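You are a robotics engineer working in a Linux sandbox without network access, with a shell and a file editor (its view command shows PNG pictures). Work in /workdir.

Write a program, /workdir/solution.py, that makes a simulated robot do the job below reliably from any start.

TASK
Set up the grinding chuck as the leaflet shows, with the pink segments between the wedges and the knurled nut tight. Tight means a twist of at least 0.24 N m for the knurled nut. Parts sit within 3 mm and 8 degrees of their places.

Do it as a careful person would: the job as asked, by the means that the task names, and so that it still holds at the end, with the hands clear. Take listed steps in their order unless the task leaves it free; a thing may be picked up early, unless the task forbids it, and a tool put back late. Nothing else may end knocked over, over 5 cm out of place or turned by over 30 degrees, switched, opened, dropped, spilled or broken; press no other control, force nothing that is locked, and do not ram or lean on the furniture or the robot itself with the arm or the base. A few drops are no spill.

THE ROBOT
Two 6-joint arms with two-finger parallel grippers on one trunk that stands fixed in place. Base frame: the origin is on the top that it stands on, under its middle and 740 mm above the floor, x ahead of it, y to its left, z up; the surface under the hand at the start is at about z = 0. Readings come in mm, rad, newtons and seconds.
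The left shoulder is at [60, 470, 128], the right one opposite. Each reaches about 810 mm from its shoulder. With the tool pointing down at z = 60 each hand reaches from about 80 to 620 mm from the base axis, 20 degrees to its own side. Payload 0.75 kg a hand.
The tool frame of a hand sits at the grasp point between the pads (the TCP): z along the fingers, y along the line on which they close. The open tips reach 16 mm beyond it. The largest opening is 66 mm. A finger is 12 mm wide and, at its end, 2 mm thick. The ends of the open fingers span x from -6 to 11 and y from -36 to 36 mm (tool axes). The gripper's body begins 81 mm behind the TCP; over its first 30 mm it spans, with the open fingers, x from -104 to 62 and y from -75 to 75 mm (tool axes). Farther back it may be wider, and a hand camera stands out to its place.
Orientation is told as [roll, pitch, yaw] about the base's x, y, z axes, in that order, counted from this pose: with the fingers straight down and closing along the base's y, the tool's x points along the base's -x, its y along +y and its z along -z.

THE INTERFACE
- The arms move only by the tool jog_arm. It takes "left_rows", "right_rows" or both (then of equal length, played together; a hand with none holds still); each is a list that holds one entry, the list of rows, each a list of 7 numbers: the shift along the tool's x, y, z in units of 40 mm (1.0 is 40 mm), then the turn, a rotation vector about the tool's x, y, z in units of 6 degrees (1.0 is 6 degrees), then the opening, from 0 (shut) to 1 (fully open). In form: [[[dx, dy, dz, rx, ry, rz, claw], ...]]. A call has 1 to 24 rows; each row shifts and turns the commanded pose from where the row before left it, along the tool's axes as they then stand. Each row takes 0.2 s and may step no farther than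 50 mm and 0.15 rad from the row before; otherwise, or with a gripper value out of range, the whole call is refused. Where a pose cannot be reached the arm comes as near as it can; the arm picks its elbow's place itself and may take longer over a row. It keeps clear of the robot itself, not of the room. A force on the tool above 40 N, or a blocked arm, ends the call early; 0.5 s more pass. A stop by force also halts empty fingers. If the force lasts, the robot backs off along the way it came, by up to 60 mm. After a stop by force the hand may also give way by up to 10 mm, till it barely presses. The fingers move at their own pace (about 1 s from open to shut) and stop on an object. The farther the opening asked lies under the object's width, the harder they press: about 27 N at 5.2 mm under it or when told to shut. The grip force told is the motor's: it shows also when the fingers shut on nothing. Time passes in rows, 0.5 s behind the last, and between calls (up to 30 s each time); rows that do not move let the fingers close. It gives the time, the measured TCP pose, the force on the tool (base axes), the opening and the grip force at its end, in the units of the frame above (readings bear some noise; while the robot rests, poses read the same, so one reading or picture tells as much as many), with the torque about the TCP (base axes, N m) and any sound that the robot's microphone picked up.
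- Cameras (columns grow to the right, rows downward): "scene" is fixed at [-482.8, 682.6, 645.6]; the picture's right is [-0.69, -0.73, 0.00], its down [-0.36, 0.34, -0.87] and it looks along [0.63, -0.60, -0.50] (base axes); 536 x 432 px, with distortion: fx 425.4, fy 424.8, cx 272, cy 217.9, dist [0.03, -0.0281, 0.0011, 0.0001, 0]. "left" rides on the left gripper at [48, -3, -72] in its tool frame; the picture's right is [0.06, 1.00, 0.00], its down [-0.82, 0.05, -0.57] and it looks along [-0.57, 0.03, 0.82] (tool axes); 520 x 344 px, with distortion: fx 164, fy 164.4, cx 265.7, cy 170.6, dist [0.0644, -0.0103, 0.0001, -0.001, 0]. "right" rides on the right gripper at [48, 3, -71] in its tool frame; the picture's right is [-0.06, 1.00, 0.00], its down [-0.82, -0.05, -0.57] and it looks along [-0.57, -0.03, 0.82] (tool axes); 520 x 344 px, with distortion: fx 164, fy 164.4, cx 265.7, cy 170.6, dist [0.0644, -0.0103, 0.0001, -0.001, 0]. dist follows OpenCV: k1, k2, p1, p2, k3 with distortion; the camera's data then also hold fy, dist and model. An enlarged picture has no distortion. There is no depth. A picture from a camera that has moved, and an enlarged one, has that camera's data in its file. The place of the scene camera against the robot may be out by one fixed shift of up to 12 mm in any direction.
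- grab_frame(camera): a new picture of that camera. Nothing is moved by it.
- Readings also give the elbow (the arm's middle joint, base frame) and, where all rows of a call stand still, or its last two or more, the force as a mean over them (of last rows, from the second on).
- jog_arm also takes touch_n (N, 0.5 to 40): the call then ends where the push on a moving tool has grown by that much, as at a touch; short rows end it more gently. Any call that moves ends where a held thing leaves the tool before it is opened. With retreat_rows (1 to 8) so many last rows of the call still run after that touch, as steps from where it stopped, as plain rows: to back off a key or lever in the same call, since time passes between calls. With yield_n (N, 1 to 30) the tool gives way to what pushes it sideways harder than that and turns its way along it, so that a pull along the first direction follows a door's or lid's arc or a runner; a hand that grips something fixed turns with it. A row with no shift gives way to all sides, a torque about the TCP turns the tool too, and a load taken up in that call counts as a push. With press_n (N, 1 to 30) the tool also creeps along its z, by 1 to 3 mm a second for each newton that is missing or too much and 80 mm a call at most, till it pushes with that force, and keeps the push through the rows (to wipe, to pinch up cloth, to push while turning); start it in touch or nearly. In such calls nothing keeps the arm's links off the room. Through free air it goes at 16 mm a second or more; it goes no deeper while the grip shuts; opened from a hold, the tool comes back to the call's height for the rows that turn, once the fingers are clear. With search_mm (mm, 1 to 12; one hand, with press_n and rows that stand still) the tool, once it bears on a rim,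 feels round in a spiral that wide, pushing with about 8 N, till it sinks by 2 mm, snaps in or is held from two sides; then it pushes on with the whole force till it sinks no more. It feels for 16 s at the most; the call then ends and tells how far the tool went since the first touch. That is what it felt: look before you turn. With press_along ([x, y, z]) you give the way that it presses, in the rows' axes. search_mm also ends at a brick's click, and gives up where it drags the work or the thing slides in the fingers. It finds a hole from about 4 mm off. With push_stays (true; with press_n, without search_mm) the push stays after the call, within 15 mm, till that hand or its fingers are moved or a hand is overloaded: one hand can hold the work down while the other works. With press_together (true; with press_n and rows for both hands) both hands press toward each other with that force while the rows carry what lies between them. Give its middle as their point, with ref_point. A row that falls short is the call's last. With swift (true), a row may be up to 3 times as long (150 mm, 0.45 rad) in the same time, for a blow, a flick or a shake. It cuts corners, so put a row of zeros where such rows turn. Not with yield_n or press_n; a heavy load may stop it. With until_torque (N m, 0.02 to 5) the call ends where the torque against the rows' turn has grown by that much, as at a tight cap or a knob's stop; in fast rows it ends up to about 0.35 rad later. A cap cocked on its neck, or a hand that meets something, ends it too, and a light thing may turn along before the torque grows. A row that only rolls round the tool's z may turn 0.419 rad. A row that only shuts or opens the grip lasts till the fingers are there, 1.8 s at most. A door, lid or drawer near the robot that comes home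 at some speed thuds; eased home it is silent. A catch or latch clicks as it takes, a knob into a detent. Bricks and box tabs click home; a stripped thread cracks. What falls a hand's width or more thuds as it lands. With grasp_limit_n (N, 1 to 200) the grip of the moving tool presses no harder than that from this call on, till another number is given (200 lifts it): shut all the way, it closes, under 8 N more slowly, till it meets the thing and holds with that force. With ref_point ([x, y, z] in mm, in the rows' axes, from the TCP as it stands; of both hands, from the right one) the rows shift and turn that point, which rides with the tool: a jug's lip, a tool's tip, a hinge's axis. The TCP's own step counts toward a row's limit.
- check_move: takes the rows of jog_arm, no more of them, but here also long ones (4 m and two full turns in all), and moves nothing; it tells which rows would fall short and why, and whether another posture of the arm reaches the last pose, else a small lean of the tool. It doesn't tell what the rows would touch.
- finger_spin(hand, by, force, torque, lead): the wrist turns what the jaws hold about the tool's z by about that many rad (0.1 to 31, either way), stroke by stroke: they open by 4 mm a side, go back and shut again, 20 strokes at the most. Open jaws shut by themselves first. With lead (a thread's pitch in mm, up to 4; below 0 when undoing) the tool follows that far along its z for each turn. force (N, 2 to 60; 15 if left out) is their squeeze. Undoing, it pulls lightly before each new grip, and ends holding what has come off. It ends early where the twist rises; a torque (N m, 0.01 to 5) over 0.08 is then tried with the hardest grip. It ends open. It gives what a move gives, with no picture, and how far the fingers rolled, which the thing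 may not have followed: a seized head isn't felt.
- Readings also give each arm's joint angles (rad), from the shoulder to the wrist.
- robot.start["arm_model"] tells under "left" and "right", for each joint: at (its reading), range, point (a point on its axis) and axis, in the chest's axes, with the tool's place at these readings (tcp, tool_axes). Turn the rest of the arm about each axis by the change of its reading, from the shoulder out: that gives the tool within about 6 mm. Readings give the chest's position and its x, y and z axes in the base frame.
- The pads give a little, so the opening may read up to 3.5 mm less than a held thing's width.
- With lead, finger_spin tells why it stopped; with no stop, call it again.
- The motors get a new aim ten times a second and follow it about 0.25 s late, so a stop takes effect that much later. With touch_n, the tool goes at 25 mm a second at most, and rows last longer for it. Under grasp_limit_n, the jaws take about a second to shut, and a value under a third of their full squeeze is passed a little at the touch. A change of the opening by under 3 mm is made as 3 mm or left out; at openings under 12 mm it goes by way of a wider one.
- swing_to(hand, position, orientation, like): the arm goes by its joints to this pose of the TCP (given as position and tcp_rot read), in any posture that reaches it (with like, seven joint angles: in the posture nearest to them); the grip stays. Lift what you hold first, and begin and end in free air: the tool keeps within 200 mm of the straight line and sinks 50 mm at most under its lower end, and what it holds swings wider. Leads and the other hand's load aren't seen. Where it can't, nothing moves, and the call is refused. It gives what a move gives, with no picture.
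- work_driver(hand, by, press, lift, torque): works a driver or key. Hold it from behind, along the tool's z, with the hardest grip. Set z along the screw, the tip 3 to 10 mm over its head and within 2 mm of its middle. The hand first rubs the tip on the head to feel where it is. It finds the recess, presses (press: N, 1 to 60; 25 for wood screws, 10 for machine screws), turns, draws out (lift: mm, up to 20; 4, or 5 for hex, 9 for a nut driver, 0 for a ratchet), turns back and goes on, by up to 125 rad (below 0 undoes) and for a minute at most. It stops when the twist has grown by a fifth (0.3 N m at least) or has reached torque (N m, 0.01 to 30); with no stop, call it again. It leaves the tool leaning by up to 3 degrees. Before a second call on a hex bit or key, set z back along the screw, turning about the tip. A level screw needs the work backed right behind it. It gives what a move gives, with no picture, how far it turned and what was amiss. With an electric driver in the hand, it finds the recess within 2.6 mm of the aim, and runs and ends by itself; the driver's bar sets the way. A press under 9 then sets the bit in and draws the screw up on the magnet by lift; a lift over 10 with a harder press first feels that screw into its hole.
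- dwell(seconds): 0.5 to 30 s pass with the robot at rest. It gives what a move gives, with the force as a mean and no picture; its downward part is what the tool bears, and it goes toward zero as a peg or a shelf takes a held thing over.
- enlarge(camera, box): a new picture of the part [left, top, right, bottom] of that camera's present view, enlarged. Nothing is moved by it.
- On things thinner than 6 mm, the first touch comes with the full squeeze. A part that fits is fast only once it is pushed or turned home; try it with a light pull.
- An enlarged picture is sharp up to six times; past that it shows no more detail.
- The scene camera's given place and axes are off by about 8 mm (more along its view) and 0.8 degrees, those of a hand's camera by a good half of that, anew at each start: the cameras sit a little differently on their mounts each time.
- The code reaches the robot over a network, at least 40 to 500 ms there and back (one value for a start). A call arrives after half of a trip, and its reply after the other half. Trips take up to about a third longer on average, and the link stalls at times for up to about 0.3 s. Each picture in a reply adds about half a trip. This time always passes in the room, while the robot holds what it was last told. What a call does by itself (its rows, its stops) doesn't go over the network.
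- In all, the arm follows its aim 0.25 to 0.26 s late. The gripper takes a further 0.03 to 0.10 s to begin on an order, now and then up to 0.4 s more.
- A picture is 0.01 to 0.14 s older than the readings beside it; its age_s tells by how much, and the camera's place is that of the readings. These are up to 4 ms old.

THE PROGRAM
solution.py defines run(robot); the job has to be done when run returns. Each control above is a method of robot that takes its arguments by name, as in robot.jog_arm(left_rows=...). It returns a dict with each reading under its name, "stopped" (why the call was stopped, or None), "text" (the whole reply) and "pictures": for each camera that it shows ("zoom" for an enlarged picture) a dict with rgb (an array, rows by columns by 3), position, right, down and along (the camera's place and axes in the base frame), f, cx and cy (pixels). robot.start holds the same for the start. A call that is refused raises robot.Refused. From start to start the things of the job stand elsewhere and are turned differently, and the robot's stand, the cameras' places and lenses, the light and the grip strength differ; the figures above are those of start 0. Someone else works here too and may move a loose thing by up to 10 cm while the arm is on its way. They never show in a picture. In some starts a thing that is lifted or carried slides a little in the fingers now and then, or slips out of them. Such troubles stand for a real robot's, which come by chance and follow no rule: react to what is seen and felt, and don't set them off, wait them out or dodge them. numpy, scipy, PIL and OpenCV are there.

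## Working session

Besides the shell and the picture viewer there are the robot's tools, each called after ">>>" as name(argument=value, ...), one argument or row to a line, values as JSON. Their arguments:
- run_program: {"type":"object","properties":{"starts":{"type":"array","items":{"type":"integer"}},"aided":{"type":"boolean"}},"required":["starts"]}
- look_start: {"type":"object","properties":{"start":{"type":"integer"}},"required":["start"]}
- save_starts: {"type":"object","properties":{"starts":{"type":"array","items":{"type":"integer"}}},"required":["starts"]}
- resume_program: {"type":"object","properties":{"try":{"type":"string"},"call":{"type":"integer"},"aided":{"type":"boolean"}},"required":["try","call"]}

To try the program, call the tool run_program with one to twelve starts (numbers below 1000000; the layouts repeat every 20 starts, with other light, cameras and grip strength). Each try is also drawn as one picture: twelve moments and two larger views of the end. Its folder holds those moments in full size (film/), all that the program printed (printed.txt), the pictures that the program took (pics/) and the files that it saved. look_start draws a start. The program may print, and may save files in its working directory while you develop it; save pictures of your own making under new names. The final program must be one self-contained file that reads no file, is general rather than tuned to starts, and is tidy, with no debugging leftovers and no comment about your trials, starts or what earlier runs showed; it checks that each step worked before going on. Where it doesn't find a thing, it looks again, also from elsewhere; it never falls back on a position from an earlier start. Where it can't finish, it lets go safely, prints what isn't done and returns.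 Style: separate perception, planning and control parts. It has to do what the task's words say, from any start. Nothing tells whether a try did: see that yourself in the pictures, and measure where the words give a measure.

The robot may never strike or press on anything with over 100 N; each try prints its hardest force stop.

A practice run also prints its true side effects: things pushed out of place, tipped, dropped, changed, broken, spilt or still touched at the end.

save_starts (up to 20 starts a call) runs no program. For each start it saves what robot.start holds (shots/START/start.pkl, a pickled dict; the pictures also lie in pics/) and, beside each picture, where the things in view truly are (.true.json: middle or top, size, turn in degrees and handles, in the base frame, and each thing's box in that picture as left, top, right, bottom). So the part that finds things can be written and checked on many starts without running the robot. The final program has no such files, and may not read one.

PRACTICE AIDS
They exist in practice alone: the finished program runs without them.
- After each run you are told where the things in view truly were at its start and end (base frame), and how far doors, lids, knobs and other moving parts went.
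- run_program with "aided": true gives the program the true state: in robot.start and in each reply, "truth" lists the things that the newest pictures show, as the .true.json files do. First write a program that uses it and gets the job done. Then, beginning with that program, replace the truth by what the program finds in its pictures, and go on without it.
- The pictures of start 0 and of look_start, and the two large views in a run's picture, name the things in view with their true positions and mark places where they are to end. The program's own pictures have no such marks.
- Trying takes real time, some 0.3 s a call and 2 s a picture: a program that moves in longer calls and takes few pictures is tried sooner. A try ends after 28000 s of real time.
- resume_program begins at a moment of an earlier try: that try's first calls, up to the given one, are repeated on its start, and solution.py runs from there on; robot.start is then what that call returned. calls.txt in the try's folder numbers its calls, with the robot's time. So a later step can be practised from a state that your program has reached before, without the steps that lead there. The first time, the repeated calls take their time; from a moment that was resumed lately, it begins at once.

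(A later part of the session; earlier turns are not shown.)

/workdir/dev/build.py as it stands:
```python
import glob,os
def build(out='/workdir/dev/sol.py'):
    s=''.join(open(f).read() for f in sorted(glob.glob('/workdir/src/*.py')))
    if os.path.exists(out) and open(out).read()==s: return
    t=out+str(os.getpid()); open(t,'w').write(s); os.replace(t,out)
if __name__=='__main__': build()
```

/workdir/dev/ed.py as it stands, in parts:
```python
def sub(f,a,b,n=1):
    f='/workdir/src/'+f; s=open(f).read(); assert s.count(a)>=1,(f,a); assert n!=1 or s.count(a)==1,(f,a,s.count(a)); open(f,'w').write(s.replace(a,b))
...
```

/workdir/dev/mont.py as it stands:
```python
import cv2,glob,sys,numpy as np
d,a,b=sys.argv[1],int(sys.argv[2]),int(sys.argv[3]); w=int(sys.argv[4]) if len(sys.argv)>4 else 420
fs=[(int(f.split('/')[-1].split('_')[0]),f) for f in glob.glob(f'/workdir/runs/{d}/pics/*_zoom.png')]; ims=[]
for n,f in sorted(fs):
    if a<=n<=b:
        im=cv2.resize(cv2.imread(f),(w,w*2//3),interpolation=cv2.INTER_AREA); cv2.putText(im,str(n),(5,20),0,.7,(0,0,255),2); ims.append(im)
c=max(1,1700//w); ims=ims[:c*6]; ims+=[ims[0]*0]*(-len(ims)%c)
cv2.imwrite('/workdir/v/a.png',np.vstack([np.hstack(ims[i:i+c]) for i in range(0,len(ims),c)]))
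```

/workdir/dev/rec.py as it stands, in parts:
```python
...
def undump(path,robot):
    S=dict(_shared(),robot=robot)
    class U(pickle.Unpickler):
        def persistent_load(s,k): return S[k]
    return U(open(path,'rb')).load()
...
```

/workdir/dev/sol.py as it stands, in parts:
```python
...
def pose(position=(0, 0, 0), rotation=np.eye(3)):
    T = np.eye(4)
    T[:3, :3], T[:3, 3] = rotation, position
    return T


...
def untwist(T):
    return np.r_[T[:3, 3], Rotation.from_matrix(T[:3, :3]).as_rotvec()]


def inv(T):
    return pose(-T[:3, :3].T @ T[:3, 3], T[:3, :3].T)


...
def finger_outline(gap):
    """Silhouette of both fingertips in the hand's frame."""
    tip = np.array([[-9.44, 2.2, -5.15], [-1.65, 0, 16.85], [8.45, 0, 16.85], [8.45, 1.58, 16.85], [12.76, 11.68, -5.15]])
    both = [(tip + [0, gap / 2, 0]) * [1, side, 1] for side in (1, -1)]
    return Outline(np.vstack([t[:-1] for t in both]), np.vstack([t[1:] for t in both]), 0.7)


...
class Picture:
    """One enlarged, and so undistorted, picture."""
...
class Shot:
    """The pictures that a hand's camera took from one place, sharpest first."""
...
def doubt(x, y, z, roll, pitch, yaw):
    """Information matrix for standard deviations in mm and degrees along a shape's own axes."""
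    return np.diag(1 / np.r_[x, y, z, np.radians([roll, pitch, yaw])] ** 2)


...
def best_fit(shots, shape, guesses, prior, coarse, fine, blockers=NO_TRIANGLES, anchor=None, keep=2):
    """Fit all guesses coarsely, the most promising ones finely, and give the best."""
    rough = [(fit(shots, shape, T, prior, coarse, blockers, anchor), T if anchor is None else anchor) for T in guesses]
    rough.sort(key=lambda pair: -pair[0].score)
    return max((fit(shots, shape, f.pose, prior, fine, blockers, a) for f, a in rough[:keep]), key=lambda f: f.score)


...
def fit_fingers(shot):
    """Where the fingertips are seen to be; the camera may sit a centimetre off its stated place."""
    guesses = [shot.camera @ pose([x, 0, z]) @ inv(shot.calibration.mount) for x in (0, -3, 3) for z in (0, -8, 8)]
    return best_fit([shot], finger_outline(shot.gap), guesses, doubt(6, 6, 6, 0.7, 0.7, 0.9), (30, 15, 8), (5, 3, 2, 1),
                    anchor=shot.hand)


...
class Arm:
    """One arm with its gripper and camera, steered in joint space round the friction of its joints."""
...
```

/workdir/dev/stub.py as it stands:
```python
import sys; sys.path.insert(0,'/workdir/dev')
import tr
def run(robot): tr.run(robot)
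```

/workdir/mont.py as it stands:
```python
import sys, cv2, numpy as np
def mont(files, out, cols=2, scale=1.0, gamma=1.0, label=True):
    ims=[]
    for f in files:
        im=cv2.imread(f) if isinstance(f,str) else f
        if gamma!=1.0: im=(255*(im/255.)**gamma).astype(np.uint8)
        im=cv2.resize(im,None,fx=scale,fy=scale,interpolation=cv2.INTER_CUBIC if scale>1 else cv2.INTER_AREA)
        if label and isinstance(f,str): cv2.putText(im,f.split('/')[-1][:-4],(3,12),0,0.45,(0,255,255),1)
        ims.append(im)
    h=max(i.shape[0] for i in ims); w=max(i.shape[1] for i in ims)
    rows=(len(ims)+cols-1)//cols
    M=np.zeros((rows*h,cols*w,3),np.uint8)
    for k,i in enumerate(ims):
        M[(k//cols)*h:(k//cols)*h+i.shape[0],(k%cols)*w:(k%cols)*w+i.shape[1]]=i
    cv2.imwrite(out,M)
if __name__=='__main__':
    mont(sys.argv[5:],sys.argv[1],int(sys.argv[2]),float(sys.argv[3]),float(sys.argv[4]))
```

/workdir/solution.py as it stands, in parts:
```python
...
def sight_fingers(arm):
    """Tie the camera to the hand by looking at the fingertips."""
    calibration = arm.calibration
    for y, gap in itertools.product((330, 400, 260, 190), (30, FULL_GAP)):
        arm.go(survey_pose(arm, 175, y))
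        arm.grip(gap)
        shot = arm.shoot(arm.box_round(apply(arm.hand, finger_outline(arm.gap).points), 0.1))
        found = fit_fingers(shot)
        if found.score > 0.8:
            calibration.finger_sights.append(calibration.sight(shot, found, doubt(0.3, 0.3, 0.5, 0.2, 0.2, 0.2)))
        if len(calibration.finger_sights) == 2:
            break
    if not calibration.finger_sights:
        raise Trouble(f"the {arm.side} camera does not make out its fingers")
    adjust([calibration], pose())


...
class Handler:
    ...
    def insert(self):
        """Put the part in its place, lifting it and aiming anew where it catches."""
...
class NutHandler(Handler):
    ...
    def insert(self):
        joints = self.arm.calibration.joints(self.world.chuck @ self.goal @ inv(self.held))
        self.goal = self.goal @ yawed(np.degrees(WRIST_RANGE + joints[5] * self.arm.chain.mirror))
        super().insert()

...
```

View /workdir/v/a.png

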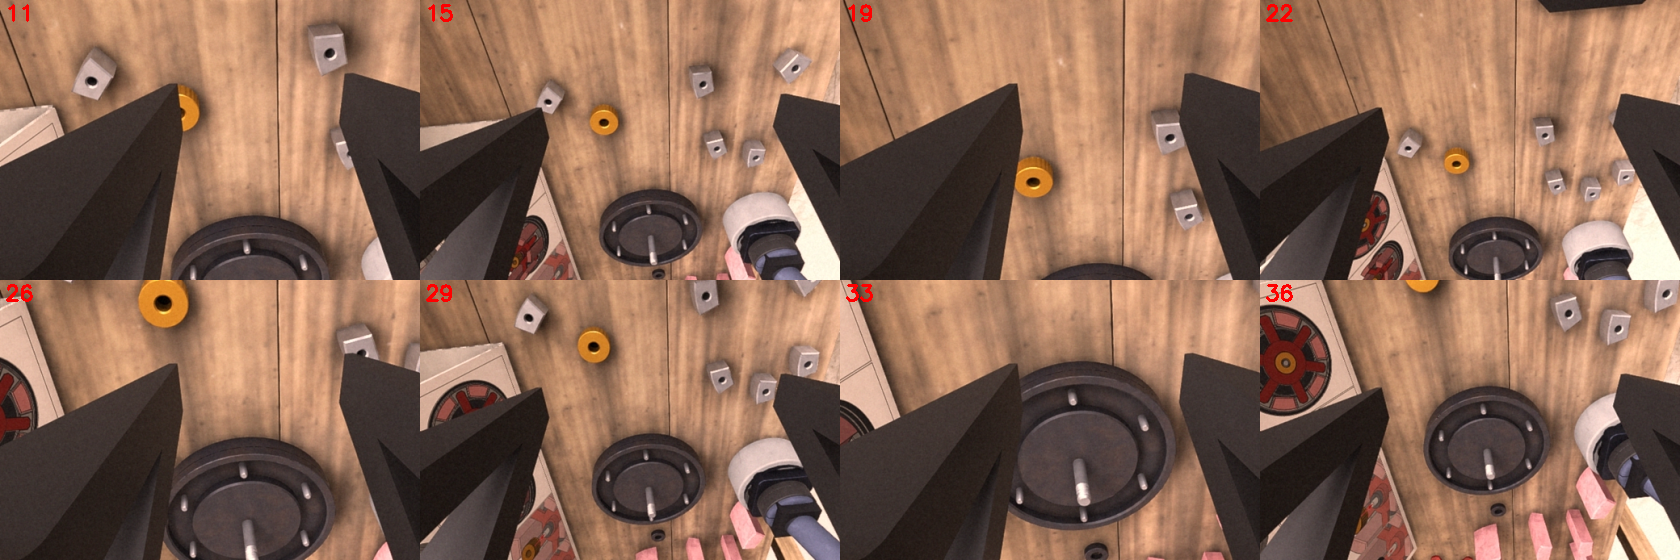

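```bash
cd /workdir; cat runs/042_start6151/pics/011_zoom.json; echo; cat runs/042_start6151/pics/000_right.json; echo; cat dev/load.py; sed -n 125,209p src/b_models.py; cat dev/rec.py
```

```text
{"position": [172.5, -376.2, 323.1], "right": [-0.9982, 0.0611, -0.0016], "down": [0.0491, 0.8182, 0.5728], "along": [0.0363, 0.5717, -0.8197], "f": 579.3, "cx": 270.6, "cy": 208.2, "age_s": 0.043}
{"position": [253.3, -466.9, 387.7], "right": [0.0595, 0.9983, -0.0007], "down": [0.8202, -0.0485, 0.57], "along": [0.5689, -0.0345, -0.8216], "f": 164.0, "cx": 265.7, "cy": 170.6, "fy": 164.4, "dist": [0.0644, -0.0103, 0.0001, -0.001, 0], "model": "radial", "age_s": 0.052}
import sys; sys.path[:0]=['/workdir/dev','/workdir']
import pickle,numpy as np,cv2,glob,time
import build; build.build()
from sol import *
import sol, rec, lay
from mont import mont
np.set_printoptions(precision=2,suppress=True,linewidth=220)
RUNS=sorted(glob.glob('/workdir/runs/009*')+glob.glob('/workdir/runs/010*'))
def num(run): return int(run.split('start')[-1])
def shots_of(run):
    """all shots of a run, as (side, shot, call index)"""
    log,notes=pickle.load(open(run+'/log.pkl','rb'))
    class R: start=rec.unpack(log[0][2])
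    arms={s:Arm(R,s) for s in('right','left')}; out=[]; pics=[]
    for i,(name,k,r) in enumerate(log[1:]+[('end',{},'')],1):
        if pics and not(name=='enlarge' and k['camera']==side):
            a=arms[side]; s=Shot(pics,a.joints,a.gap,a.calibration); s.call=i-1; s.side=side; s.read=a.camera_pose(raw); out.append(s); pics=[]
        if isinstance(r,str): continue
        if 'right_position' in r:
            for a in arms.values(): a.read(r)
        if name=='enlarge' and k['camera']!='scene': side=k['camera']; raw=rec.unpack(r)['pictures']['zoom']; pics.append(Picture(raw))
    return arms,out
def x1(run):
    arms,S=shots_of(run); D={}
    for side in arms:
        s=[x for x in S if x.side==side]
        D[side]=dict(survey=[s[0],s[3],s[6]],fingers=[s[1],s[2],s[4],s[5]],chuck=s[7:15])
    return arms,D
def show(pic,gamma=.75): return (255*(pic.rgb[...,::-1]/255.)**gamma).astype(np.uint8).copy()
def draw(img,shot,pic,shape,T,blockers=NO_TRIANGLES,color=(0,255,0),scale=1):
    k=visible_points(shot,shape,T,blockers)
    for u in (pic.project(apply(inv(shot.camera)@T,shape.points[k]))+.5)*scale-.5:
        if np.abs(u).max()<5000: cv2.circle(img,tuple(np.round(u*16).astype(int).tolist()),6,color,-1,cv2.LINE_AA,4)
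    return img
SH={'steel wedge':WEDGE,'grinding segment':SEGMENT,'star clamp':STAR,'thick washer':WASHER,'knurled nut':NUT}
def run_truth(run):
    log,_=pickle.load(open(run+'/log.pkl','rb')); T={}
    for _,_,r in log:
        if isinstance(r,dict):
            for t in r.get('truth') or []: T[t['name'],tuple(np.round(np.array(t['centre'])/8))]=t
    return list(T.values())
def calibrated(run):
    arms,D=x1(run); C,V=pickle.load(open(f'/workdir/dev/cal_{num(run)}.pkl','rb'))
    for s,a in arms.items():
        a.calibration.values=V[s][0]
        for L in D[s].values():
            for x in L: x.update()
    T=run_truth(run); ch=[t for t in T if t['name']=='chuck body'][0]
    W=C@inv(pose([*ch['centre'][:2],0]))
    return arms,D,C,[(t['name'],W@yawed(t['yaw'],[*t['centre'][:2],0]),t) for t in T]


def wedge_solid():
    mouth = [(5.55, 22), (4.55, 22), (3.33, 20.8), (3.33, 20.7)]
    return Solid([prism(sector(10.85, 15, 1.62, 6), 22, 1.2)], 1.0,
                 [lathe(mouth, 20), lathe([(r, 22 - z) for r, z in mouth[::-1]], 20)])


def finger_outline(gap):
    """Silhouette of both fingertips in the hand's frame."""
    tip = np.array([[-9.44, 2.2, -5.15], [-1.65, 0, 16.85], [8.45, 0, 16.85], [8.45, 1.58, 16.85], [12.76, 11.68, -5.15]])
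    both = [(tip + [0, gap / 2, 0]) * [1, side, 1] for side in (1, -1)]
    return Outline(np.vstack([t[:-1] for t in both]), np.vstack([t[1:] for t in both]), 0.7)


def finger_triangles(gap):
    """A hull round the fingers and their rail, in the hand's frame: what they hide from the camera."""
    lofts = [capped(level(rectangle(-30, 22, -80, 80), -100), level(rectangle(-30, 22, -80, 80), -60))]
    for side in (1, -1):
        for base, end in (((-30, 25, -0.5, 38), (-3.5, 9.5, -0.5, 3, 17.7)), ((-22, 37, 2, 33), (-22, 31, 2, 31, -37))):
            rings = [level((rectangle(*box[:4]) + [0, gap / 2])[::side] * [1, side], z) for box, z in ((base, -62), (end, end[4]))]
            lofts.append(capped(*rings))
    return Solid(lofts, 100).triangles


def resting(solid, down):
    """The pose of a part that lies at the origin with this direction of its own downward."""
    rotation = Rotation.align_vectors([-UP], [down])[0].as_matrix()
    corners = solid.corners @ rotation.T
    middle = rotation @ (UP * solid.corners[:, 2].max() / 2)
    return pose([-middle[0], -middle[1], -corners[:, 2].min()], rotation)


class Kind:
    """A sort of part, standing on its own z = 0.

    repeat is the turn in degrees after which it looks the same, seats are its places in the chuck's
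    frame, and entry is how far above its seat it first comes between its guides.
    """

    def __init__(self, name, solid, colour, repeat, seats, entry, other_faces=()):
        self.name, self.solid, self.colour, self.repeat = name, solid, colour, repeat
        self.seats, self.entry = seats, entry
        self.height = solid.corners[:, 2].max()
        self.radius = np.linalg.norm(solid.corners[:, :2], axis=1).max()
        self.middle = UP * self.height / 2
        self.flip = pose(2 * self.middle, np.diag([1.0, -1, -1]))
        self.lying = [resting(solid, face) for face in other_faces]
        self.standing = [yawed(a) for a in range(0, max(repeat, 1), 15)]
        self.fallen = [yawed(a) @ rest for rest in self.lying for a in range(0, 360, 15)]
        leaning = [resting(solid, apply(yawed(a) @ pitched(tilt), -UP)) for tilt in (1, 30, 60, 90)
                   for a in np.arange(0, max(repeat, 1), 30 / np.sin(np.radians(tilt)))]
        self.propped = [yawed(a, UP * 10) @ rest for rest in leaning for a in range(0, 360, 30)]

    def lies_flat(self, T):
        """Whether a part at this pose rests on the table alone."""
        ups = [rest[2, :3] * [1, side, side] for rest in (pose(), *self.lying) for side in (1, -1)]
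        return apply(T, self.solid.corners)[:, 2].min() < 7 and (ups @ T[2, :3]).max() > np.cos(np.radians(5))


# Colours are offsets from the table's wood in a picture's two chroma tones.
COLOURS = {"wood": (0, 0), "grey": (-0.39, 0.05), "pink": (-0.05, 0.27), "red": (0.53, 0.51), "brass": (0.9, -0.42)}
CHUCK = chuck_solid()
PINS = Solid(pin_lofts(), 1.0)
WEDGE = Kind("steel wedge", wedge_solid(), "grey", 360, [yawed(a) @ pose([60, 0, 13.7]) for a in range(30, 360, 60)], 14.5,
             [(-1, 0, 0), (1, 0, 0), (-0.215, 0.977, 0)])
SEGMENT = Kind("pink segment", Solid([prism(sector(15.15, 20.5, 3.05, 8), 64, 1.8)], 1.5), "pink", 360,
               [yawed(a) @ pose([60, 0, 13.6]) for a in range(0, 360, 60)], 22, [(-1, 0, 0), (1, 0, 0), (-0.293, 0.956, 0)])
STAR = Kind("star clamp", star_solid(), "red", 60, [yawed(30, UP * 35.7)], 42)
WASHER = Kind("thick washer", Solid([collar(12, 8, 5.54)], 1.0), "grey", 0, [pose(UP * 51.6)], 16)
NUT = Kind("knurled nut", Solid([collar(16, 15, 5.33)], 1.0), "brass", 0, [pose(UP * 59.4)], 8.3)
KINDS = (WEDGE, SEGMENT, STAR, WASHER, NUT)
TIP = 16.85

# The edge of the table behind the robot; the robot's own post and the feet of its arms, as the room that they take.
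TABLE_EDGE = -48
FEET = [(60, 470), (60, -470)]
ROBOT_LOFTS = [capped(*lathe([(20, 80), (20, 500)], 12) + np.array([4, -154])[:, None, None] * [1, 0, 0]),
               column(50, 54), column(32, 92), *(column(r, h, foot) for foot in FEET for r, h in ((108, 90), (49, 144)))]
ROBOT_FACES = Solid(ROBOT_LOFTS, 100).triangles

# The leaflet is a folded card; its frame lies in the middle of its front edge, x pointing away from the reader.
LEAFLET_SECTION = np.array([[0, 0], [193, 0], [134, 265.0]])
LEAFLET_HALF = 210
LEAFLET = Solid([capped(*(np.insert(LEAFLET_SECTION, 1, y, axis=1) for y in (LEAFLET_HALF, -LEAFLET_HALF)))], 6)
"""Recording proxy and replay for development."""
import pickle, cv2, numpy as np, time
def pack(r):
    r=dict(r)
    if r.get('pictures'): r['pictures']={k:dict(p,rgb=cv2.imencode('.webp',p['rgb'],[cv2.IMWRITE_WEBP_QUALITY,101])[1] if LOSSLESS=='webp' else cv2.imencode('.png',p['rgb'],[cv2.IMWRITE_PNG_COMPRESSION,1])[1]) for k,p in r['pictures'].items()}
    return r
LOSSLESS='png'
def unpack(r):
    r=dict(r)
    if r.get('pictures'): r['pictures']={k:dict(p,rgb=cv2.imdecode(p['rgb'],cv2.IMREAD_COLOR)) for k,p in r['pictures'].items()}
    return r
class Recorder:
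    def __init__(s,robot):
        s._r=robot; s.start=robot.start; s.Refused=robot.Refused; s.log=[('start',{},pack(robot.start))]; s.notes=[]; s.truth=robot.start.get('truth'); s.now=0
    def note(s,kind,**d): s.notes.append(dict(d,kind=kind,call=len(s.log)-1))
    def __getattr__(s,name):
        f=getattr(s._r,name)
        def call(**k):
            try: r=f(**k)
            except s.Refused as e: s.log.append((name,k,str(e))); raise
            s.log.append((name,k,pack(r))); s.truth=r.get('truth',s.truth); s.now=r.get('time_s',s.now); s.reply=r; return r
        return call
    def save(s): pickle.dump((s.log,s.notes),open('log.pkl','wb'))
class Diverged(BaseException): pass
class Replay:
    class Refused(Exception): pass
    def __init__(s,path,strict=True):
        s.log,s.old=pickle.load(open(path,'rb')); s.start=unpack(s.log[0][2]); s.i=0; s.notes=[]; s.strict=strict; s.now=0; s.truth=None
    def note(s,kind,**d): s.notes.append(dict(d,kind=kind,call=s.i))
    def __getattr__(s,name):
        def call(**k):
            s.i+=1
            if s.i>=len(s.log) or s.log[s.i][0]!=name: raise Diverged(f'call {s.i}: {name}')
            r=s.log[s.i][2]
            if isinstance(r,str): raise s.Refused(r)
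            s.now=r.get('time_s',s.now); s.reply=r; s.truth=r.get('truth',s.truth)
            return unpack(r)
        return call
def _shared():
    import sol
    d={f'k{i}':k for i,k in enumerate(sol.KINDS)}
    for i,k in enumerate(sol.KINDS):
        d[f's{i}']=k.solid
    return d
def dump(obj,path):
    S={id(v):k for k,v in _shared().items()}
    class P(pickle.Pickler):
        def persistent_id(s,o): return 'robot' if isinstance(o,(Recorder,Replay)) else S.get(id(o))
    with open(path,'wb') as f: P(f).dump(obj)
def undump(path,robot):
    S=dict(_shared(),robot=robot)
    class U(pickle.Unpickler):
        def persistent_load(s,k): return S[k]
    return U(open(path,'rb')).load()
def slim():
    import sol
    sol.Picture.__getstate__=lambda s:dict(rgb=cv2.imencode('.png',s.rgb)[1],f=s.f[0],fy=s.f[1],cx=s.centre[0]+.5,cy=s.centre[1]+.5)
    sol.Picture.__setstate__=lambda s,d:s.__init__(dict(d,rgb=cv2.imdecode(d['rgb'],1))) if 'cx' in d else s.__dict__.update(d)
slim()
```

>>> save_starts(
  starts=[6151,2063],
)

```text
shots/6151: start.pkl, pics/000_scene.true.json, pics/000_right.true.json, pics/000_left.true.json
shots/2063: start.pkl, pics/000_scene.true.json, pics/000_right.true.json, pics/000_left.true.json
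```

```bash
cd /workdir/dev; mv mont.py montp.py; grep -rn "def mont" /workdir/*.py /workdir/dev/*.py; cat > fg.py <<'E'
from load import *
import json
# camera mount offsets over all traced runs
rows=[]
for f in sorted(glob.glob('/workdir/runs/0[23]*/state_end.pkl')):
    try: L=rec.undump(f,None)
    except Exception as e: continue
    for a in L.arms:
        if len(a.calibration.values)==15: rows.append(np.r_[int(f.split('start')[1].split('/')[0]),a.sign,a.calibration.values[9:12],np.degrees(a.calibration.values[12:]),np.degrees(a.calibration.values[3:9])])
r=np.array(rows); r=r[np.unique(r[:,:2],axis=0,return_index=True)[1]]; print(len(r))
for s in (1,-1):
    q=r[r[:,1]==s][:,2:]; print(s,'mean',q.mean(0),'\nsd',q.std(0),'\nmin',q.min(0),'\nmax',q.max(0))
class R: start=pickle.load(open('/workdir/shots/6151/start.pkl','rb'))
a=Arm(R,'right')
for n,gap in ((11,30),(15,65.9),(19,30),(22,65.9)):
    d=json.load(open(f'/workdir/runs/042_start6151/pics/{n:03d}_zoom.json')); d['rgb']=cv2.imread(f'/workdir/runs/042_start6151/pics/{n:03d}_zoom.png')[...,::-1].copy()
    s=Shot([Picture(d)],a.joints,gap,a.calibration); f=fit_fingers(s); print(n,f.score,untwist(inv(s.camera)@f.pose@a.calibration.mount)*[1,1,1,57,57,57])
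    g=[s.camera@pose([x,y,z])@inv(a.calibration.mount) for x in (0,-4,4,-8,8) for y in (0,-4,4) for z in (0,-8,8)]
    t=time.time(); f=best_fit([s],finger_outline(gap),g,doubt(6,6,6,.7,.7,.9),(30,15,8),(5,3,2,1),anchor=s.hand); print('  wide',f.score,untwist(inv(s.camera)@f.pose@a.calibration.mount)*[1,1,1,57,57,57],time.time()-t)
E
OMP_NUM_THREADS=1 timeout 500 python3 fg.py
```

```text
/workdir/mont.py:2:def mont(files, out, cols=2, scale=1.0, gamma=1.0, label=True):
128
1 mean [ 0.5  -0.88 -0.14  0.09  0.05 -0.15  0.29  0.07  0.07 -0.94  0.32 -0.33] 
sd [2.36 2.45 5.26 0.27 0.28 0.21 0.67 0.34 0.22 1.68 1.34 2.4 ] 
min [ -5.66  -6.74 -11.64  -0.62  -0.6   -0.67  -0.62  -0.72  -0.52  -3.91  -2.42  -4.64] 
max [ 5.13  6.49 11.1   0.75  0.59  0.35  1.82  0.83  0.81  1.72  2.94  3.4 ]
-1 mean [ 0.24 -0.51  1.73  0.15 -0.06  0.13 -0.04  0.04  0.08  0.31  0.21  0.62] 
sd [2.8  2.72 6.5  0.26 0.24 0.27 0.62 0.28 0.25 2.21 1.23 2.26] 
min [ -7.74  -7.04 -11.99  -0.48  -0.68  -0.38  -1.35  -0.35  -0.4   -5.22  -2.68  -3.54] 
max [ 6.51  4.38 17.06  0.81  0.38  0.86  1.46  0.84  0.57  3.72  2.19  5.72]
11 0.5833517771866342 [ 5.91  1.14 -2.37 -0.07  1.29 -1.52]
  wide 0.907384066504981 [  7.97   4.32 -11.44   0.53   0.38  -0.11] 0.45867204666137695
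15 0.5845702992380607 [ 5.69  0.57 -2.93 -0.36  0.32 -1.24]
  wide 0.9453503200388861 [  8.11   4.21 -11.94   0.37   0.25   0.01] 0.33856844902038574
19 0.4694411655421979 [ 4.34 -2.73  8.43 -0.92  1.81 -2.87]
  wide 0.9070219139570354 [  7.92   4.34 -11.37   0.54   0.41  -0.11] 0.4518587589263916
22 0.5956300871895479 [ 5.61  0.97 -3.41 -0.18  0.42 -1.19]
  wide 0.9210122091682756 [  7.93   4.2  -11.96   0.36   0.33   0.02] 0.3323085308074951
```

```bash
cd /workdir; cat runs/042_start2063/calls.txt | awk '$1>=540' | awk '{printf "%s:%s:%s ", $1,$2,substr($4,1,3)}'; echo; ls runs/042_start2063/pics/*.png | tail -75 | xargs -n1 basename | cut -d_ -f1 | tr '\n' ' '; cat src/d_find.py
```

```text
540:653.8:enl 541:654.1:che 542:655.4:jog 543:655.5:enl 544:657.5:jog 545:658.8:jog 546:660.1:jog 547:661.1:jog 548:662.5:jog 549:664.2:jog 550:664.3:enl 551:667.3:jog 552:667.4:enl 553:668.8:jog 554:670.0:jog 555:671.3:jog 556:672.3:jog 557:673.6:jog 558:675.4:jog 559:676.7:jog 560:681.2:jog 561:681.3:enl 562:681.5:enl 563:681.9:che 564:683.1:jog 565:683.2:enl 566:685.2:jog 567:686.4:jog 568:687.5:jog 569:688.7:jog 570:690.3:jog 571:690.5:enl 572:695.7:jog 573:695.8:enl 574:696.0:enl 575:697.4:jog 576:698.7:jog 577:699.9:jog 578:701.2:jog 579:701.3:enl 580:701.5:enl 581:703.1:jog 582:704.4:jog 583:705.6:jog 584:706.9:jog 585:708.1:jog 586:709.4:jog 587:709.5:enl 588:709.7:enl 589:710.9:jog 590:712.2:jog 591:714.2:jog 592:714.4:enl 593:714.5:enl 594:717.8:jog 595:717.9:enl 596:720.5:jog 597:726.0:jog 598:727.5:jog 599:727.6:enl 600:727.8:enl 601:728.2:che 602:730.6:jog 603:730.8:enl 604:731.9:jog 605:734.4:jog 606:735.2:swi 607:740.3:jog 608:740.5:enl 609:740.7:enl 610:745.9:jog 611:746.0:enl 612:751.8:jog 613:752.8:jog 614:753.9:jog 615:755.3:jog 616:756.2:swi 617:757.2:jog 618:758.9:jog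 619:759.7:swi 620:765.3:jog 621:766.9:jog 622:767.1:enl 623:767.2:enl 624:772.7:jog 625:777.4:jog 626:777.5:enl 627:777.7:enl 628:784.0:jog 629:785.9:jog 630:786.0:enl 631:790.9:jog 632:791.1:enl 633:796.0:jog 634:796.1:enl 635:806.6:jog 636:812.1:jog 637:814.1:jog 638:819.1:jog 639:820.5:jog 640:821.4:jog 641:822.4:jog 642:822.5:che 643:822.7:che 644:822.8:che 645:822.9:che 646:823.1:che 647:824.7:jog 648:825.6:swi 649:826.6:jog 650:828.1:jog 651:829.0:swi 652:834.5:jog 653:839.2:jog 654:839.3:enl 655:839.5:enl 656:845.2:jog 657:849.9:jog 658:850.0:enl 659:850.2:enl 660:856.6:jog 661:858.6:jog 662:858.8:enl 663:863.7:jog 664:863.8:enl 665:868.8:jog 666:868.9:enl 667:879.2:jog 668:884.7:jog 669:886.9:jog 670:892.9:jog 671:898.9:jog 672:902.8:jog 673:909.0:jog 674:910.3:jog 675:914.2:jog 676:914.3:enl 677:914.5:enl 678:918.8:jog 679:922.6:jog 680:922.8:enl 681:923.0:enl 682:928.7:jog 683:930.5:jog 684:930.7:enl 685:935.6:jog 686:935.7:enl 687:940.7:jog 688:940.8:enl 689:946.1:jog 690:949.2:jog 691:949.3:enl 692:949.5:enl 693:953.0:jog 694:956.0:jog 695:956.2:enl 696:956.4:enl 697:959.9:jog 698:962.4:jog 699:962.5:enl 700:962.7:enl 701:967.9:jog 702:968.0:enl 703:973.8:jog 704:974.9:jog 705:976.9:jog 706:981.4:jog 
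512 514 515 525 526 531 532 540 541 545 546 550 551 554 560 562 563 568 569 577 578 583 584 587 588 591 598 600 610 611 614 620 622 623 628 629 636 637 641 642 645 649 650 653 658 659 661 673 674 677 678 681 683 686 707 708 711 712 715 717 719 730 731 734 735 738 741 743 746 747 750 751 754 755 757 

# ---------------------------------------------------------------------- perception: finding things

def fit_fingers(shot):
    """Where the fingertips are seen to be; the camera may sit a centimetre off its stated place."""
    guesses = [shot.camera @ pose([x, 0, z]) @ inv(shot.calibration.mount) for x in (0, -3, 3) for z in (0, -8, 8)]
    return best_fit([shot], finger_outline(shot.gap), guesses, doubt(6, 6, 6, 0.7, 0.7, 0.9), (30, 15, 8), (5, 3, 2, 1),
                    anchor=shot.hand)


def wood_colour(shots):
    """The commonest chroma in these shots."""
    chroma = np.vstack([p.tones[::6, ::6, 1:].reshape(-1, 2) for shot in shots for p in shot.pictures])
    warm = chroma[chroma[:, 0] > np.percentile(chroma[:, 0], 35)]
    return np.median(warm, 0)


def colour_shares(picture, wood):
    """For each colour, how much each pixel has of it, from 0 to 1."""
    chroma = cv2.GaussianBlur(picture.tones[..., 1:], (0, 0), 1.0)
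    near = np.linalg.norm(chroma - wood, axis=2) < 0.12
    chroma = chroma - (np.median(chroma[near], 0) if near.mean() > 0.05 else wood)
    cost = np.array([((chroma - np.float32(offset)) ** 2).sum(2) for offset in COLOURS.values()]) / 0.03
    belief = np.exp(cost.min(0) - cost)
    return dict(zip(COLOURS, belief / belief.sum(0)))


class TopView:
    """Some measure of the pictures, laid out on a level plane and seen from above."""

    ORIGIN, STEP, SIZE = np.array([-100, -500]), 3, (230, 334)

    def __init__(self, shots, height, measure):
        cells = np.stack(np.meshgrid(*(np.arange(n) * self.STEP + o for n, o in zip(self.SIZE, self.ORIGIN)), [height]), -1)[:, :, 0]
        total, count = np.zeros(self.SIZE[::-1]), np.zeros(self.SIZE[::-1])
        for shot in shots:
            local = apply(inv(shot.camera), cells)
            for picture in shot.pictures:
                pixels = picture.project(local)
                inside = picture.holds(pixels, 0) & (local[..., 2] > 10)
                total += inside * picture.sample(pixels, measure(shot, picture).astype(np.float32))
                count += inside
        self.values, self.known = total / np.maximum(count, 1), (count > 0) * 1.0
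        self.y, self.x = np.mgrid[-85:86, -85:86] * self.STEP

    def contrast(self, inside, outside, enough):
        """For each place, the mean under one mask of (x, y) less that under another, discounted where less than enough of them is seen."""
        shares, means = [], []
        for mask in (inside, outside):
            share, total = (cv2.filter2D(image, -1, mask / mask.sum(), borderType=cv2.BORDER_CONSTANT)
                            for image in (self.known, self.values))
            shares.append(share)
            means.append(total / (share + 1e-3))
        return (means[0] - means[1]) * np.minimum(1, np.minimum(*shares) / enough)

    def peak(self, merit):
        return np.r_[self.ORIGIN + self.STEP * np.array(np.unravel_index(merit.argmax(), merit.shape)[::-1]), 0]

    def strike_out(self, merit, centre, radius):
        cv2.circle(merit, [int(v) for v in (centre[:2] - self.ORIGIN) / self.STEP], int(radius / self.STEP), -1, -1)


def fit_chuck_roughly(shot, guess):
    """The chuck's place, but not its turn, from a shot that is not yet calibrated."""
    loose = doubt(15, 15, 10, 2, 2, 1)
    found = fit([shot], CHUCK, guess, loose, (20, 12, 6, 3, 2))
    if found.score < 0.62:
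        shifted = [guess @ pose(s) for s in ((0, 0, 0), (15, 0, 0), (-15, 0, 0), (0, 15, 0), (0, -15, 0))]
        found = max(found, best_fit([shot], CHUCK, shifted, loose, (40, 25), (15, 8, 4, 2)), key=lambda f: f.score)
    return found


def turn_to_pins(shots, chuck):
    """The chuck's pose turned so that its pins are where the shots show them."""
    guesses = [chuck @ yawed(a) for a in range(-30, 30, 3)]
    return best_fit(shots, PINS, guesses, doubt(0.1, 0.1, 0.1, 0.02, 0.02, 2), (5,), (4, 2)).pose


def find_chuck(shots):
    """Try the places that look most like a dark disc, apart from the robot; None if none is the chuck."""
    view = TopView(shots, 23, lambda _, p: p.tones[..., 0] < np.percentile(p.tones[..., 0], 70) - 0.4)
    distance = np.hypot(view.x, view.y)
    merit = view.contrast(distance < 72, (distance > 86) & (distance < 101), 0.4)
    for centre, radius in [((0, 0), 110)] + [(foot, 170) for foot in FEET]:
        view.strike_out(merit, np.array(centre), radius)
    for _ in range(4):
        guess = pose(view.peak(merit))
        view.strike_out(merit, guess[:3, 3], 45)
        shot = max(shots, key=lambda s: s.sees(apply(guess, CHUCK.points[::10])).sum())
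        found = fit_chuck_roughly(shot, guess)
        if found.support > 150 and found.score > 0.42:
            return pose([*found.pose[:2, 3], 0])
    return None


def edginess(shot, picture):
    """How clearly each pixel lies on an edge, from 0 to 1."""
    blur = 1.2 * picture.f[0] / shot.camera[2, 3]
    slopes = np.gradient(cv2.GaussianBlur(picture.tones, (0, 0), blur), axis=(0, 1))
    step = sum((slope * slope).sum(2) for slope in slopes) * (2.5 * blur) ** 2
    return step / (step + 0.12 ** 2)


def leaflet_guesses(shots, woods):
    """Where a straight edge as long as the leaflet's front has bare wood before it and none behind it; best first."""
    paper = TopView(shots, 0, lambda shot, p: np.clip(3.5 * (0.9 - colour_shares(p, woods[shot.calibration])["wood"]), 0, 1))
    edges, guesses = TopView(shots, 0, edginess), []
    for yaw in range(-30, 31):
        x, y = np.tensordot(yawed(-yaw)[:2, :2], [paper.x, paper.y], 1)
        along, ends, beyond = (np.abs(np.abs(y) - middle) < half for middle, half in
                               ((0, LEAFLET_HALF), (LEAFLET_HALF - 15, 15), (LEAFLET_HALF + 20, 15)))
        merit = sum(2 * view.contrast(band & along, before & along, 0.9) + view.contrast(band & ends, band & beyond, 0.9)
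                    for view, band, before in ((paper, abs(x - 8) < 8, abs(x + 8) < 8), (edges, abs(x) < 3, abs(x + 13) < 8))) / 6
        for foot in FEET:
            paper.strike_out(merit, np.array(foot), 220)
        guesses.append((merit.max(), yawed(yaw, paper.peak(merit))))
    return sorted(guesses, key=lambda guess: -guess[0])


def find_leaflet(shots, woods):
    """The leaflet's pose; None if it isn't seen."""
    fits = [(merit, fit(shots, LEAFLET, T, doubt(3, 3, 0.3, 0.1, 0.1, 1), (8, 4, 3))) for merit, T in leaflet_guesses(shots, woods)[:6]]
    merit, found = max(fits, key=lambda entry: entry[0] + 0.3 * entry[1].score)
    return found.pose if merit + found.score > 0.9 else None


def in_plain_view(shot, solid, T, blockers):
    """Whether a shot would show a solid at this pose whole, near enough and from above."""
    ray = T[:3, 3] - shot.camera[:3, 3]
    corners = apply(T, solid.corners)
    shown = shot.sees(corners) & ~hidden(apply(inv(shot.camera), corners), apply(inv(shot.camera), blockers))
    return shown.mean() > 0.85 and np.linalg.norm(ray[:2]) < -ray[2]


def outline_guesses(shot, picture, share, seed, kind, rests):
    """Poses in which a part would cover the patch of its colour round a seed pixel, best first, with their merit."""
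    to_camera, guesses = inv(shot.camera), []
    for rest in rests:
        height = apply(rest, kind.middle)[2]
        T = pose(shot.on_plane(picture, seed, height) - UP * height) @ rest
        corners = picture.project(apply(to_camera @ T, kind.solid.corners)) - seed
        half = int(min(np.abs(corners).max(), 200)) + 7
        shape = np.zeros((2 * half + 1,) * 2, np.uint8)
        if kind is STAR:
            for triangle in picture.project(apply(to_camera @ T, kind.solid.triangles)) - seed:
                cv2.fillConvexPoly(shape, np.round(triangle + half).astype(np.int32), 1)
        else:
            cv2.fillConvexPoly(shape, cv2.convexHull(np.round(corners + half).astype(np.int32)), 1)
        band = np.ones((9, 9), np.uint8)
        rim, outside = shape - cv2.erode(shape, band), cv2.dilate(shape, band) - shape
        kernel = 0.5 * shape / shape.sum() + 0.5 * rim / rim.sum() - 0.7 * outside / outside.sum()
        reach = int(0.6 * half)
        patch = cv2.getRectSubPix(share, (2 * (half + reach) + 1,) * 2, seed.tolist())
        _, merit, _, place = cv2.minMaxLoc(cv2.matchTemplate(patch, kernel.astype(np.float32), cv2.TM_CCORR))
        guesses.append((merit, pose(shot.on_plane(picture, seed + place - reach, height) - UP * height) @ rest))
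    return sorted(guesses, key=lambda guess: -guess[0])


def fit_loose_part(shots, kind, guesses, blockers):
    """The best fit from these guesses. The height and lean of a part that lies flat on the table are all but known."""
    def pull(views, T, sideways, yaw, scales):
        height, lean = (0.4 * sideways, 0.5) if kind.lies_flat(T) else (2 * sideways, yaw)
        return fit(views, kind.solid, T, table_doubt(T, max(sideways, height), height, lean, yaw), scales, blockers)

    def finish(T):
        """Shots from different postures disagree a little, so the last steps are made in each alone."""
        fits = [pull([shot], T, 2, 3, (4, 2.5, 1.5)) for shot in shots]
        return Fit(T @ twist(np.mean([untwist(inv(T) @ f.pose) for f in fits], 0)), np.mean([f.score for f in fits]))

    scales = (12, 7, 4) if len(shots) == 1 else (25, 14, 8)
    rough = sorted((pull(shots, T, 5, 8, scales) for T in guesses), key=lambda f: -f.score)
    return max((finish(f.pose) for f in rough[:2 * len(shots)]), key=lambda f: f.score)


def open_colours(shot, picture, wood, known, chuck):
    """A picture's colour shares, apart from the fingers, the known triangles and the dark steel of the chuck's."""
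    covered, on_chuck = (picture.silhouette(apply(inv(shot.camera), faces)) for faces in
                         (np.vstack([known, apply(shot.hand, shot.fingers)]), chuck))
    shares = {colour: (share * (1 - covered)).astype(np.float32) for colour, share in colour_shares(picture, wood).items()}
    if on_chuck.any():
        shares["grey"] *= 1 - on_chuck * (picture.tones[..., 0] < np.median(picture.tones[on_chuck > 0, 0]) + 0.45)
    return shares


def find_parts(shot, wood, known, chuck, strays):
    """The loose parts that a shot shows whole, apart from what the known triangles cover: (kind, fit) pairs.

    Parts of the kinds in strays may also lean on something or lie on the chuck, which is given as triangles too.
    """
    to_camera, blockers, found = inv(shot.camera), np.vstack([known, chuck]), []
    for picture in shot.pictures:
        pixels_per_mm = picture.f[0] / shot.camera[2, 3]
        shares = open_colours(shot, picture, wood, *((known, chuck) if strays else (blockers, NO_TRIANGLES)))
        narrow = depth_in(patch_of(shares["grey"])) < 32 * pixels_per_mm
        # Pink turns white where it is overexposed, so it is searched together with grey.
        for colours in (("grey", "pink"), ("red",), ("brass",)):
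            share = sum(shares[colour] for colour in colours)
            patch = patch_of(share) & ((depth_in(narrow) > 34 * pixels_per_mm) | (shares["grey"] < 0.5))
            while True:
                _, depth, _, seed = cv2.minMaxLoc(depth_in(np.pad(patch, 1))[1:-1, 1:-1])
                if depth < 4.5 * pixels_per_mm:
                    break
                cv2.circle(patch, seed, int(1.5 * depth) + 1, 0, -1)
                near = {colour: cv2.getRectSubPix(shares[colour], (int(3 * depth),) * 2, seed).mean() for colour in colours}
                kinds = [kind for kind in KINDS if near.get(kind.colour, 0) > 0.1
                         and shot.on_plane(picture, seed, 0.6 * kind.height)[0] > TABLE_EDGE]
                kind, result = identify(shot, picture, share, np.array(seed, float), kinds, strays, blockers)
                if kind:
                    patch &= 1 - cv2.dilate(picture.silhouette(apply(to_camera @ result.pose, kind.solid.triangles)), np.ones((7, 7)))
                    if shot.sees(apply(result.pose, kind.solid.corners)).mean() > 0.75:
                        found.append((kind, result))
    return found


def patch_of(share):
    return cv2.morphologyEx((share > 0.5).astype(np.uint8), cv2.MORPH_CLOSE, np.ones((5, 5)))


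def depth_in(mask):
    return cv2.distanceTransform(mask.astype(np.uint8), cv2.DIST_L2, 3)


def identify(shot, picture, share, seed, kinds, strays, blockers):
    """Which of these kinds the patch round a seed pixel is, and its fit: standing, else fallen, else, of strays, propped."""
    best = (0.68, None, None)
    for handicap, tries, ways in ((0, 5, {k: k.standing for k in kinds}), (0.06, 5, {k: k.fallen for k in kinds}),
                                  (0.1, 12, {k: k.propped for k in kinds if k in strays})):
        for kind, rests in ways.items():
            guesses = outline_guesses(shot, picture, share, seed, kind, rests)
            if guesses and guesses[0][0] > 0.32:
                merit = guesses[0][0]
                result = fit_loose_part([shot], kind, [T for m, T in guesses[:tries] if m > merit - 0.12], blockers)
                best = max(best, (result.score + 0.5 * merit - handicap, kind, result), key=lambda entry: entry[0])
        if best[0] > 0.88:
            break
    return best[1:]


def fit_any_way(shots, kind, T, blockers):
    """The fit, in shots from several sides, of a part that is about where T has it but may lie quite otherwise."""
    best = fit_loose_part(shots, kind, [T], blockers)
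    if best.score > 0.62 and kind.lies_flat(T):
        return best
    guesses = [pose(apply(T, kind.middle) - apply(rest, kind.middle)) @ rest for rest in kind.propped]
    rough = sorted((fit(shots, kind.solid, guess, doubt(10, 10, 10, 15, 15, 15), (25, 14, 8)) for guess in guesses), key=lambda f: -f.score)
    rival = fit_loose_part(shots, kind, [f.pose for f in rough[:12]], blockers)
    return rival if rival.score > best.score + 0.03 else best
```

View /workdir/runs/042_start2063/film.png

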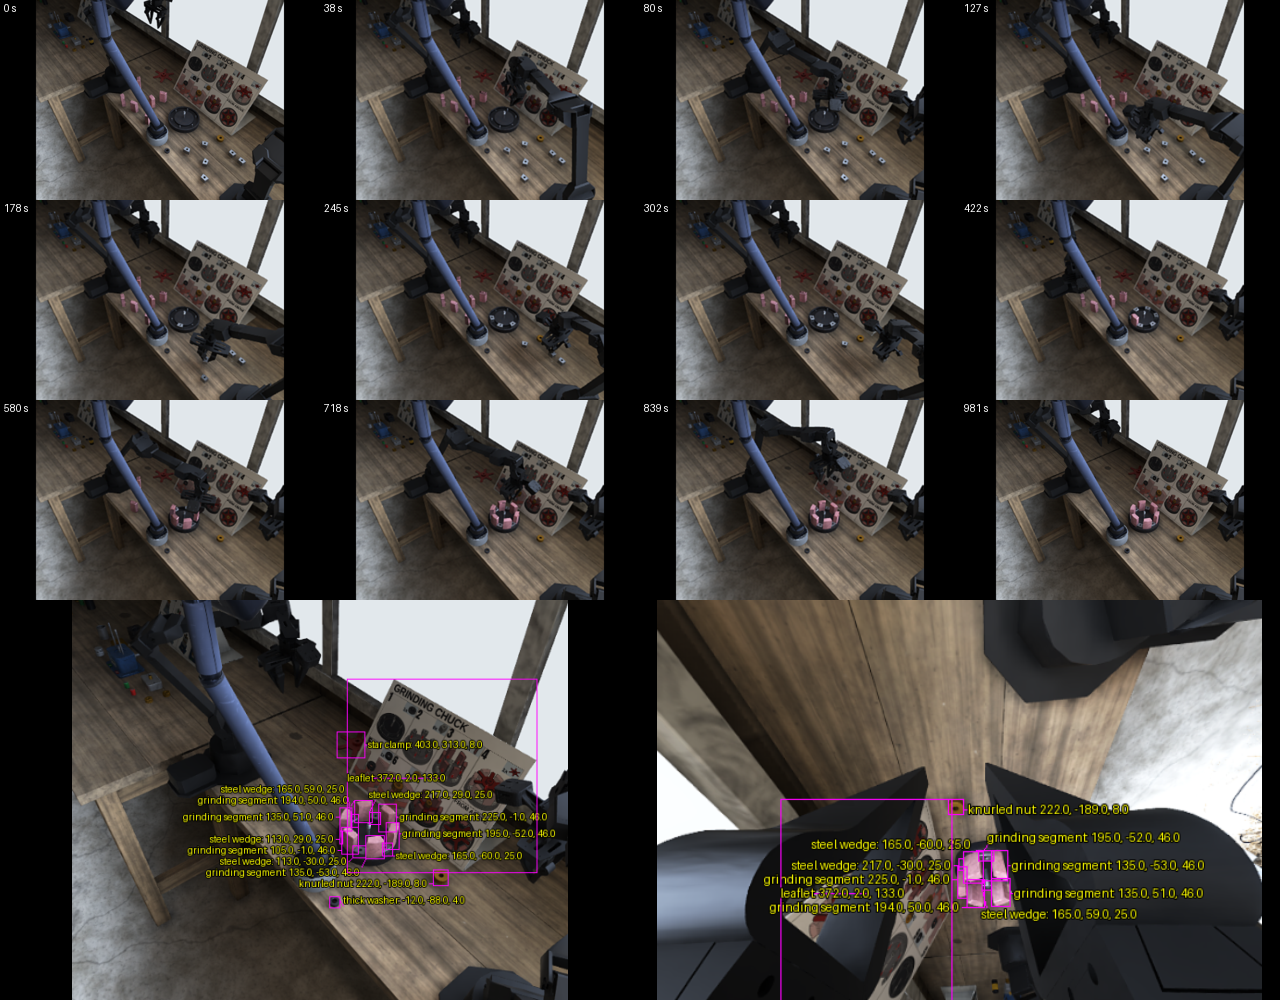

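```bash
cd /workdir; cat dev/ed.py; python3 - <<'E'
import sys; sys.path.insert(0,'dev')
from ed import *
sub('d_find',"""    guesses = [shot.camera @ pose([x, 0, z]) @ inv(shot.calibration.mount) for x in (0, -3, 3) for z in (0, -8, 8)]
    return best_fit([shot], finger_outline(shot.gap), guesses, doubt(6, 6, 6, 0.7, 0.7, 0.9), (30, 15, 8), (5, 3, 2, 1),
                    anchor=shot.hand)""","""    shifts = itertools.product(range(-12, 13, 4), range(-8, 9, 4), range(-16, 17, 8))
    guesses = [shot.camera @ pose(shift) @ inv(shot.calibration.mount) for shift in shifts]
    return best_fit([shot], finger_outline(shot.gap), guesses, doubt(6, 6, 6, 0.7, 0.7, 0.9), (30, 15, 8), (5, 3, 2, 1),
                    anchor=shot.hand, keep=4)""")
sub('d_find',"the camera may sit a centimetre off its stated place","the camera may sit well over a centimetre off its stated place")
sub('h_look',"finger_outline(arm.gap).points), 0.1))","finger_outline(arm.gap).points), 0.15))")
E
python3 dev/build.py; cp dev/stub.py solution.py
```

```text
def sub(f,a,b,n=1):
    f='/workdir/src/'+f; s=open(f).read(); assert s.count(a)>=1,(f,a); assert n!=1 or s.count(a)==1,(f,a,s.count(a)); open(f,'w').write(s.replace(a,b))
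def cut(f,a,b,new):
    f='/workdir/src/'+f; s=open(f).read(); i=s.index(a); j=s.index(b,i) if b else len(s); open(f,'w').write(s[:i]+new+s[j:])Traceback (most recent call last):
  File "<stdin>", line 3, in <module>
  File "/workdir/dev/ed.py", line 2, in sub
    f='/workdir/src/'+f; s=open(f).read(); assert s.count(a)>=1,(f,a); assert n!=1 or s.count(a)==1,(f,a,s.count(a)); open(f,'w').write(s.replace(a,b))
                           ~~~~^^^
FileNotFoundError: [Errno 2] No such file or directory: '/workdir/src/d_find'
```

>>> run_program(
  starts=[2063,6151],
  aided=true,
)

```text
start 2063: the program ran to its end; ended at 1089 s after 848 calls; force stops 0; side effects: none; picture: runs/044_start2063/film.png
truly, at the start (base frame, mm): steel wedge middle [55.0, -144.0, 11.0], turned -160.0 degrees; grinding segment middle [170.0, 174.0, 32.0], turned 32.0 degrees; steel wedge middle [75.0, -236.0, 11.0], turned 115.0 degrees; grinding segment middle [9.0, 208.0, 32.0], turned 23.0 degrees; steel wedge middle [21.0, -283.0, 11.0], turned 5.0 degrees; grinding segment middle [134.0, 349.0, 32.0], turned -32.0 degrees; steel wedge middle [139.0, -169.0, 11.0], turned 35.0 degrees; grinding segment middle [18.0, 104.0, 32.0], turned -41.0 degrees; steel wedge middle [198.0, -276.0, 11.0], turned -1.0 degrees; grinding segment middle [104.0, 181.0, 32.0], turned -8.0 degrees; steel wedge middle [200.0, -325.0, 11.0], turned 2.0 degrees; grinding segment middle [-11.0, 282.0, 32.0], turned -20.0 degrees; star clamp middle [309.0, 345.0, 8.0], turned 99.0 degrees; thick washer middle [-12.0, -88.0, 4.0], turned 11.0 degrees; knurled nut middle [222.0, -189.0, 8.0], turned -87.0 degrees
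truly, at the end (base frame, mm): steel wedge middle [113.0, -30.0, 25.0], turned -150.0 degrees; grinding segment middle [136.0, 52.0, 46.0], turned 120.0 degrees; steel wedge middle [113.0, 30.0, 25.0], turned 150.0 degrees; grinding segment middle [195.0, 51.0, 46.0], turned 60.0 degrees; steel wedge middle [165.0, -59.0, 25.0], turned -90.0 degrees; grinding segment middle [224.0, 0.0, 46.0], turned 0.0 degrees; steel wedge middle [217.0, 30.0, 25.0], turned 30.0 degrees; grinding segment middle [105.0, -1.0, 46.0], turned 180.0 degrees; steel wedge middle [165.0, 60.0, 25.0], turned 90.0 degrees; grinding segment middle [195.0, -52.0, 46.0], turned -60.0 degrees; steel wedge middle [217.0, -30.0, 25.0], turned -30.0 degrees; grinding segment middle [134.0, -52.0, 46.0], turned -120.0 degrees; star clamp middle [165.0, 0.0, 44.0], turned 30.0 degrees; knurled nut middle [165.0, 0.0, 67.0], turned 21.0 degrees; leaflet middle [372.0, 2.0, 133.0], turned -90.0 degrees; chuck body middle [165.0, 0.0, 34.0], turned -90.0 degrees
Trying again: the star clamp is not where it was.

start 6151: the program ran to its end; ended at 46 s after 32 calls; force stops 0; side effects: none; picture: runs/044_start6151/film.png
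truly, at the start (base frame, mm): steel wedge middle [27.0, -133.0, 11.0], turned 3.0 degrees; grinding segment middle [23.0, 87.0, 32.0], turned -20.0 degrees; steel wedge middle [7.0, -245.0, 11.0], turned 142.0 degrees; grinding segment middle [176.0, 186.0, 32.0], turned -66.0 degrees; steel wedge middle [-12.0, -160.0, 11.0], turned 8.0 degrees; grinding segment middle [41.0, 343.0, 32.0], turned -24.0 degrees; steel wedge middle [77.0, -153.0, 11.0], turned 22.0 degrees; grinding segment middle [97.0, 174.0, 32.0], turned -4.0 degrees; steel wedge middle [260.0, -235.0, 11.0], turned -40.0 degrees; grinding segment middle [35.0, 174.0, 32.0], turned 5.0 degrees; steel wedge middle [99.0, -238.0, 11.0], turned 12.0 degrees; grinding segment middle [14.0, 261.0, 32.0], turned 40.0 degrees; star clamp middle [257.0, 308.0, 8.0], turned -14.0 degrees; thick washer middle [155.0, 136.0, 4.0], turned 113.0 degrees; knurled nut middle [208.0, -200.0, 8.0], turned 12.0 degrees
truly, at the end (base frame, mm): steel wedge middle [27.0, -133.0, 11.0], turned 3.0 degrees; grinding segment middle [23.0, 87.0, 32.0], turned -20.0 degrees; steel wedge middle [7.0, -245.0, 11.0], turned 142.0 degrees; grinding segment middle [176.0, 186.0, 32.0], turned -66.0 degrees; steel wedge middle [-12.0, -160.0, 11.0], turned 8.0 degrees; grinding segment middle [41.0, 343.0, 32.0], turned -24.0 degrees; steel wedge middle [77.0, -153.0, 11.0], turned 22.0 degrees; grinding segment middle [97.0, 174.0, 32.0], turned -4.0 degrees; steel wedge middle [260.0, -235.0, 11.0], turned -40.0 degrees; grinding segment middle [35.0, 174.0, 32.0], turned 5.0 degrees; steel wedge middle [99.0, -238.0, 11.0], turned 12.0 degrees; grinding segment middle [14.0, 261.0, 32.0], turned 40.0 degrees;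 star clamp middle [257.0, 308.0, 8.0], turned -14.0 degrees; thick washer middle [155.0, 136.0, 4.0], turned 113.0 degrees; knurled nut middle [208.0, -200.0, 8.0], turned 12.0 degrees; chuck body middle [165.0, 0.0, 34.0], turned -90.0 degrees
Giving up: the right camera does not make out its fingers.
Not done: 6 x steel wedge not in place.
Not done: 6 x pink segment not in place.
Not done: 1 x star clamp not in place.
Not done: 1 x thick washer not in place.
Not done: 1 x knurled nut not in place.
Not done: the nut is not known to be tight; it took 0.00 N m.
```

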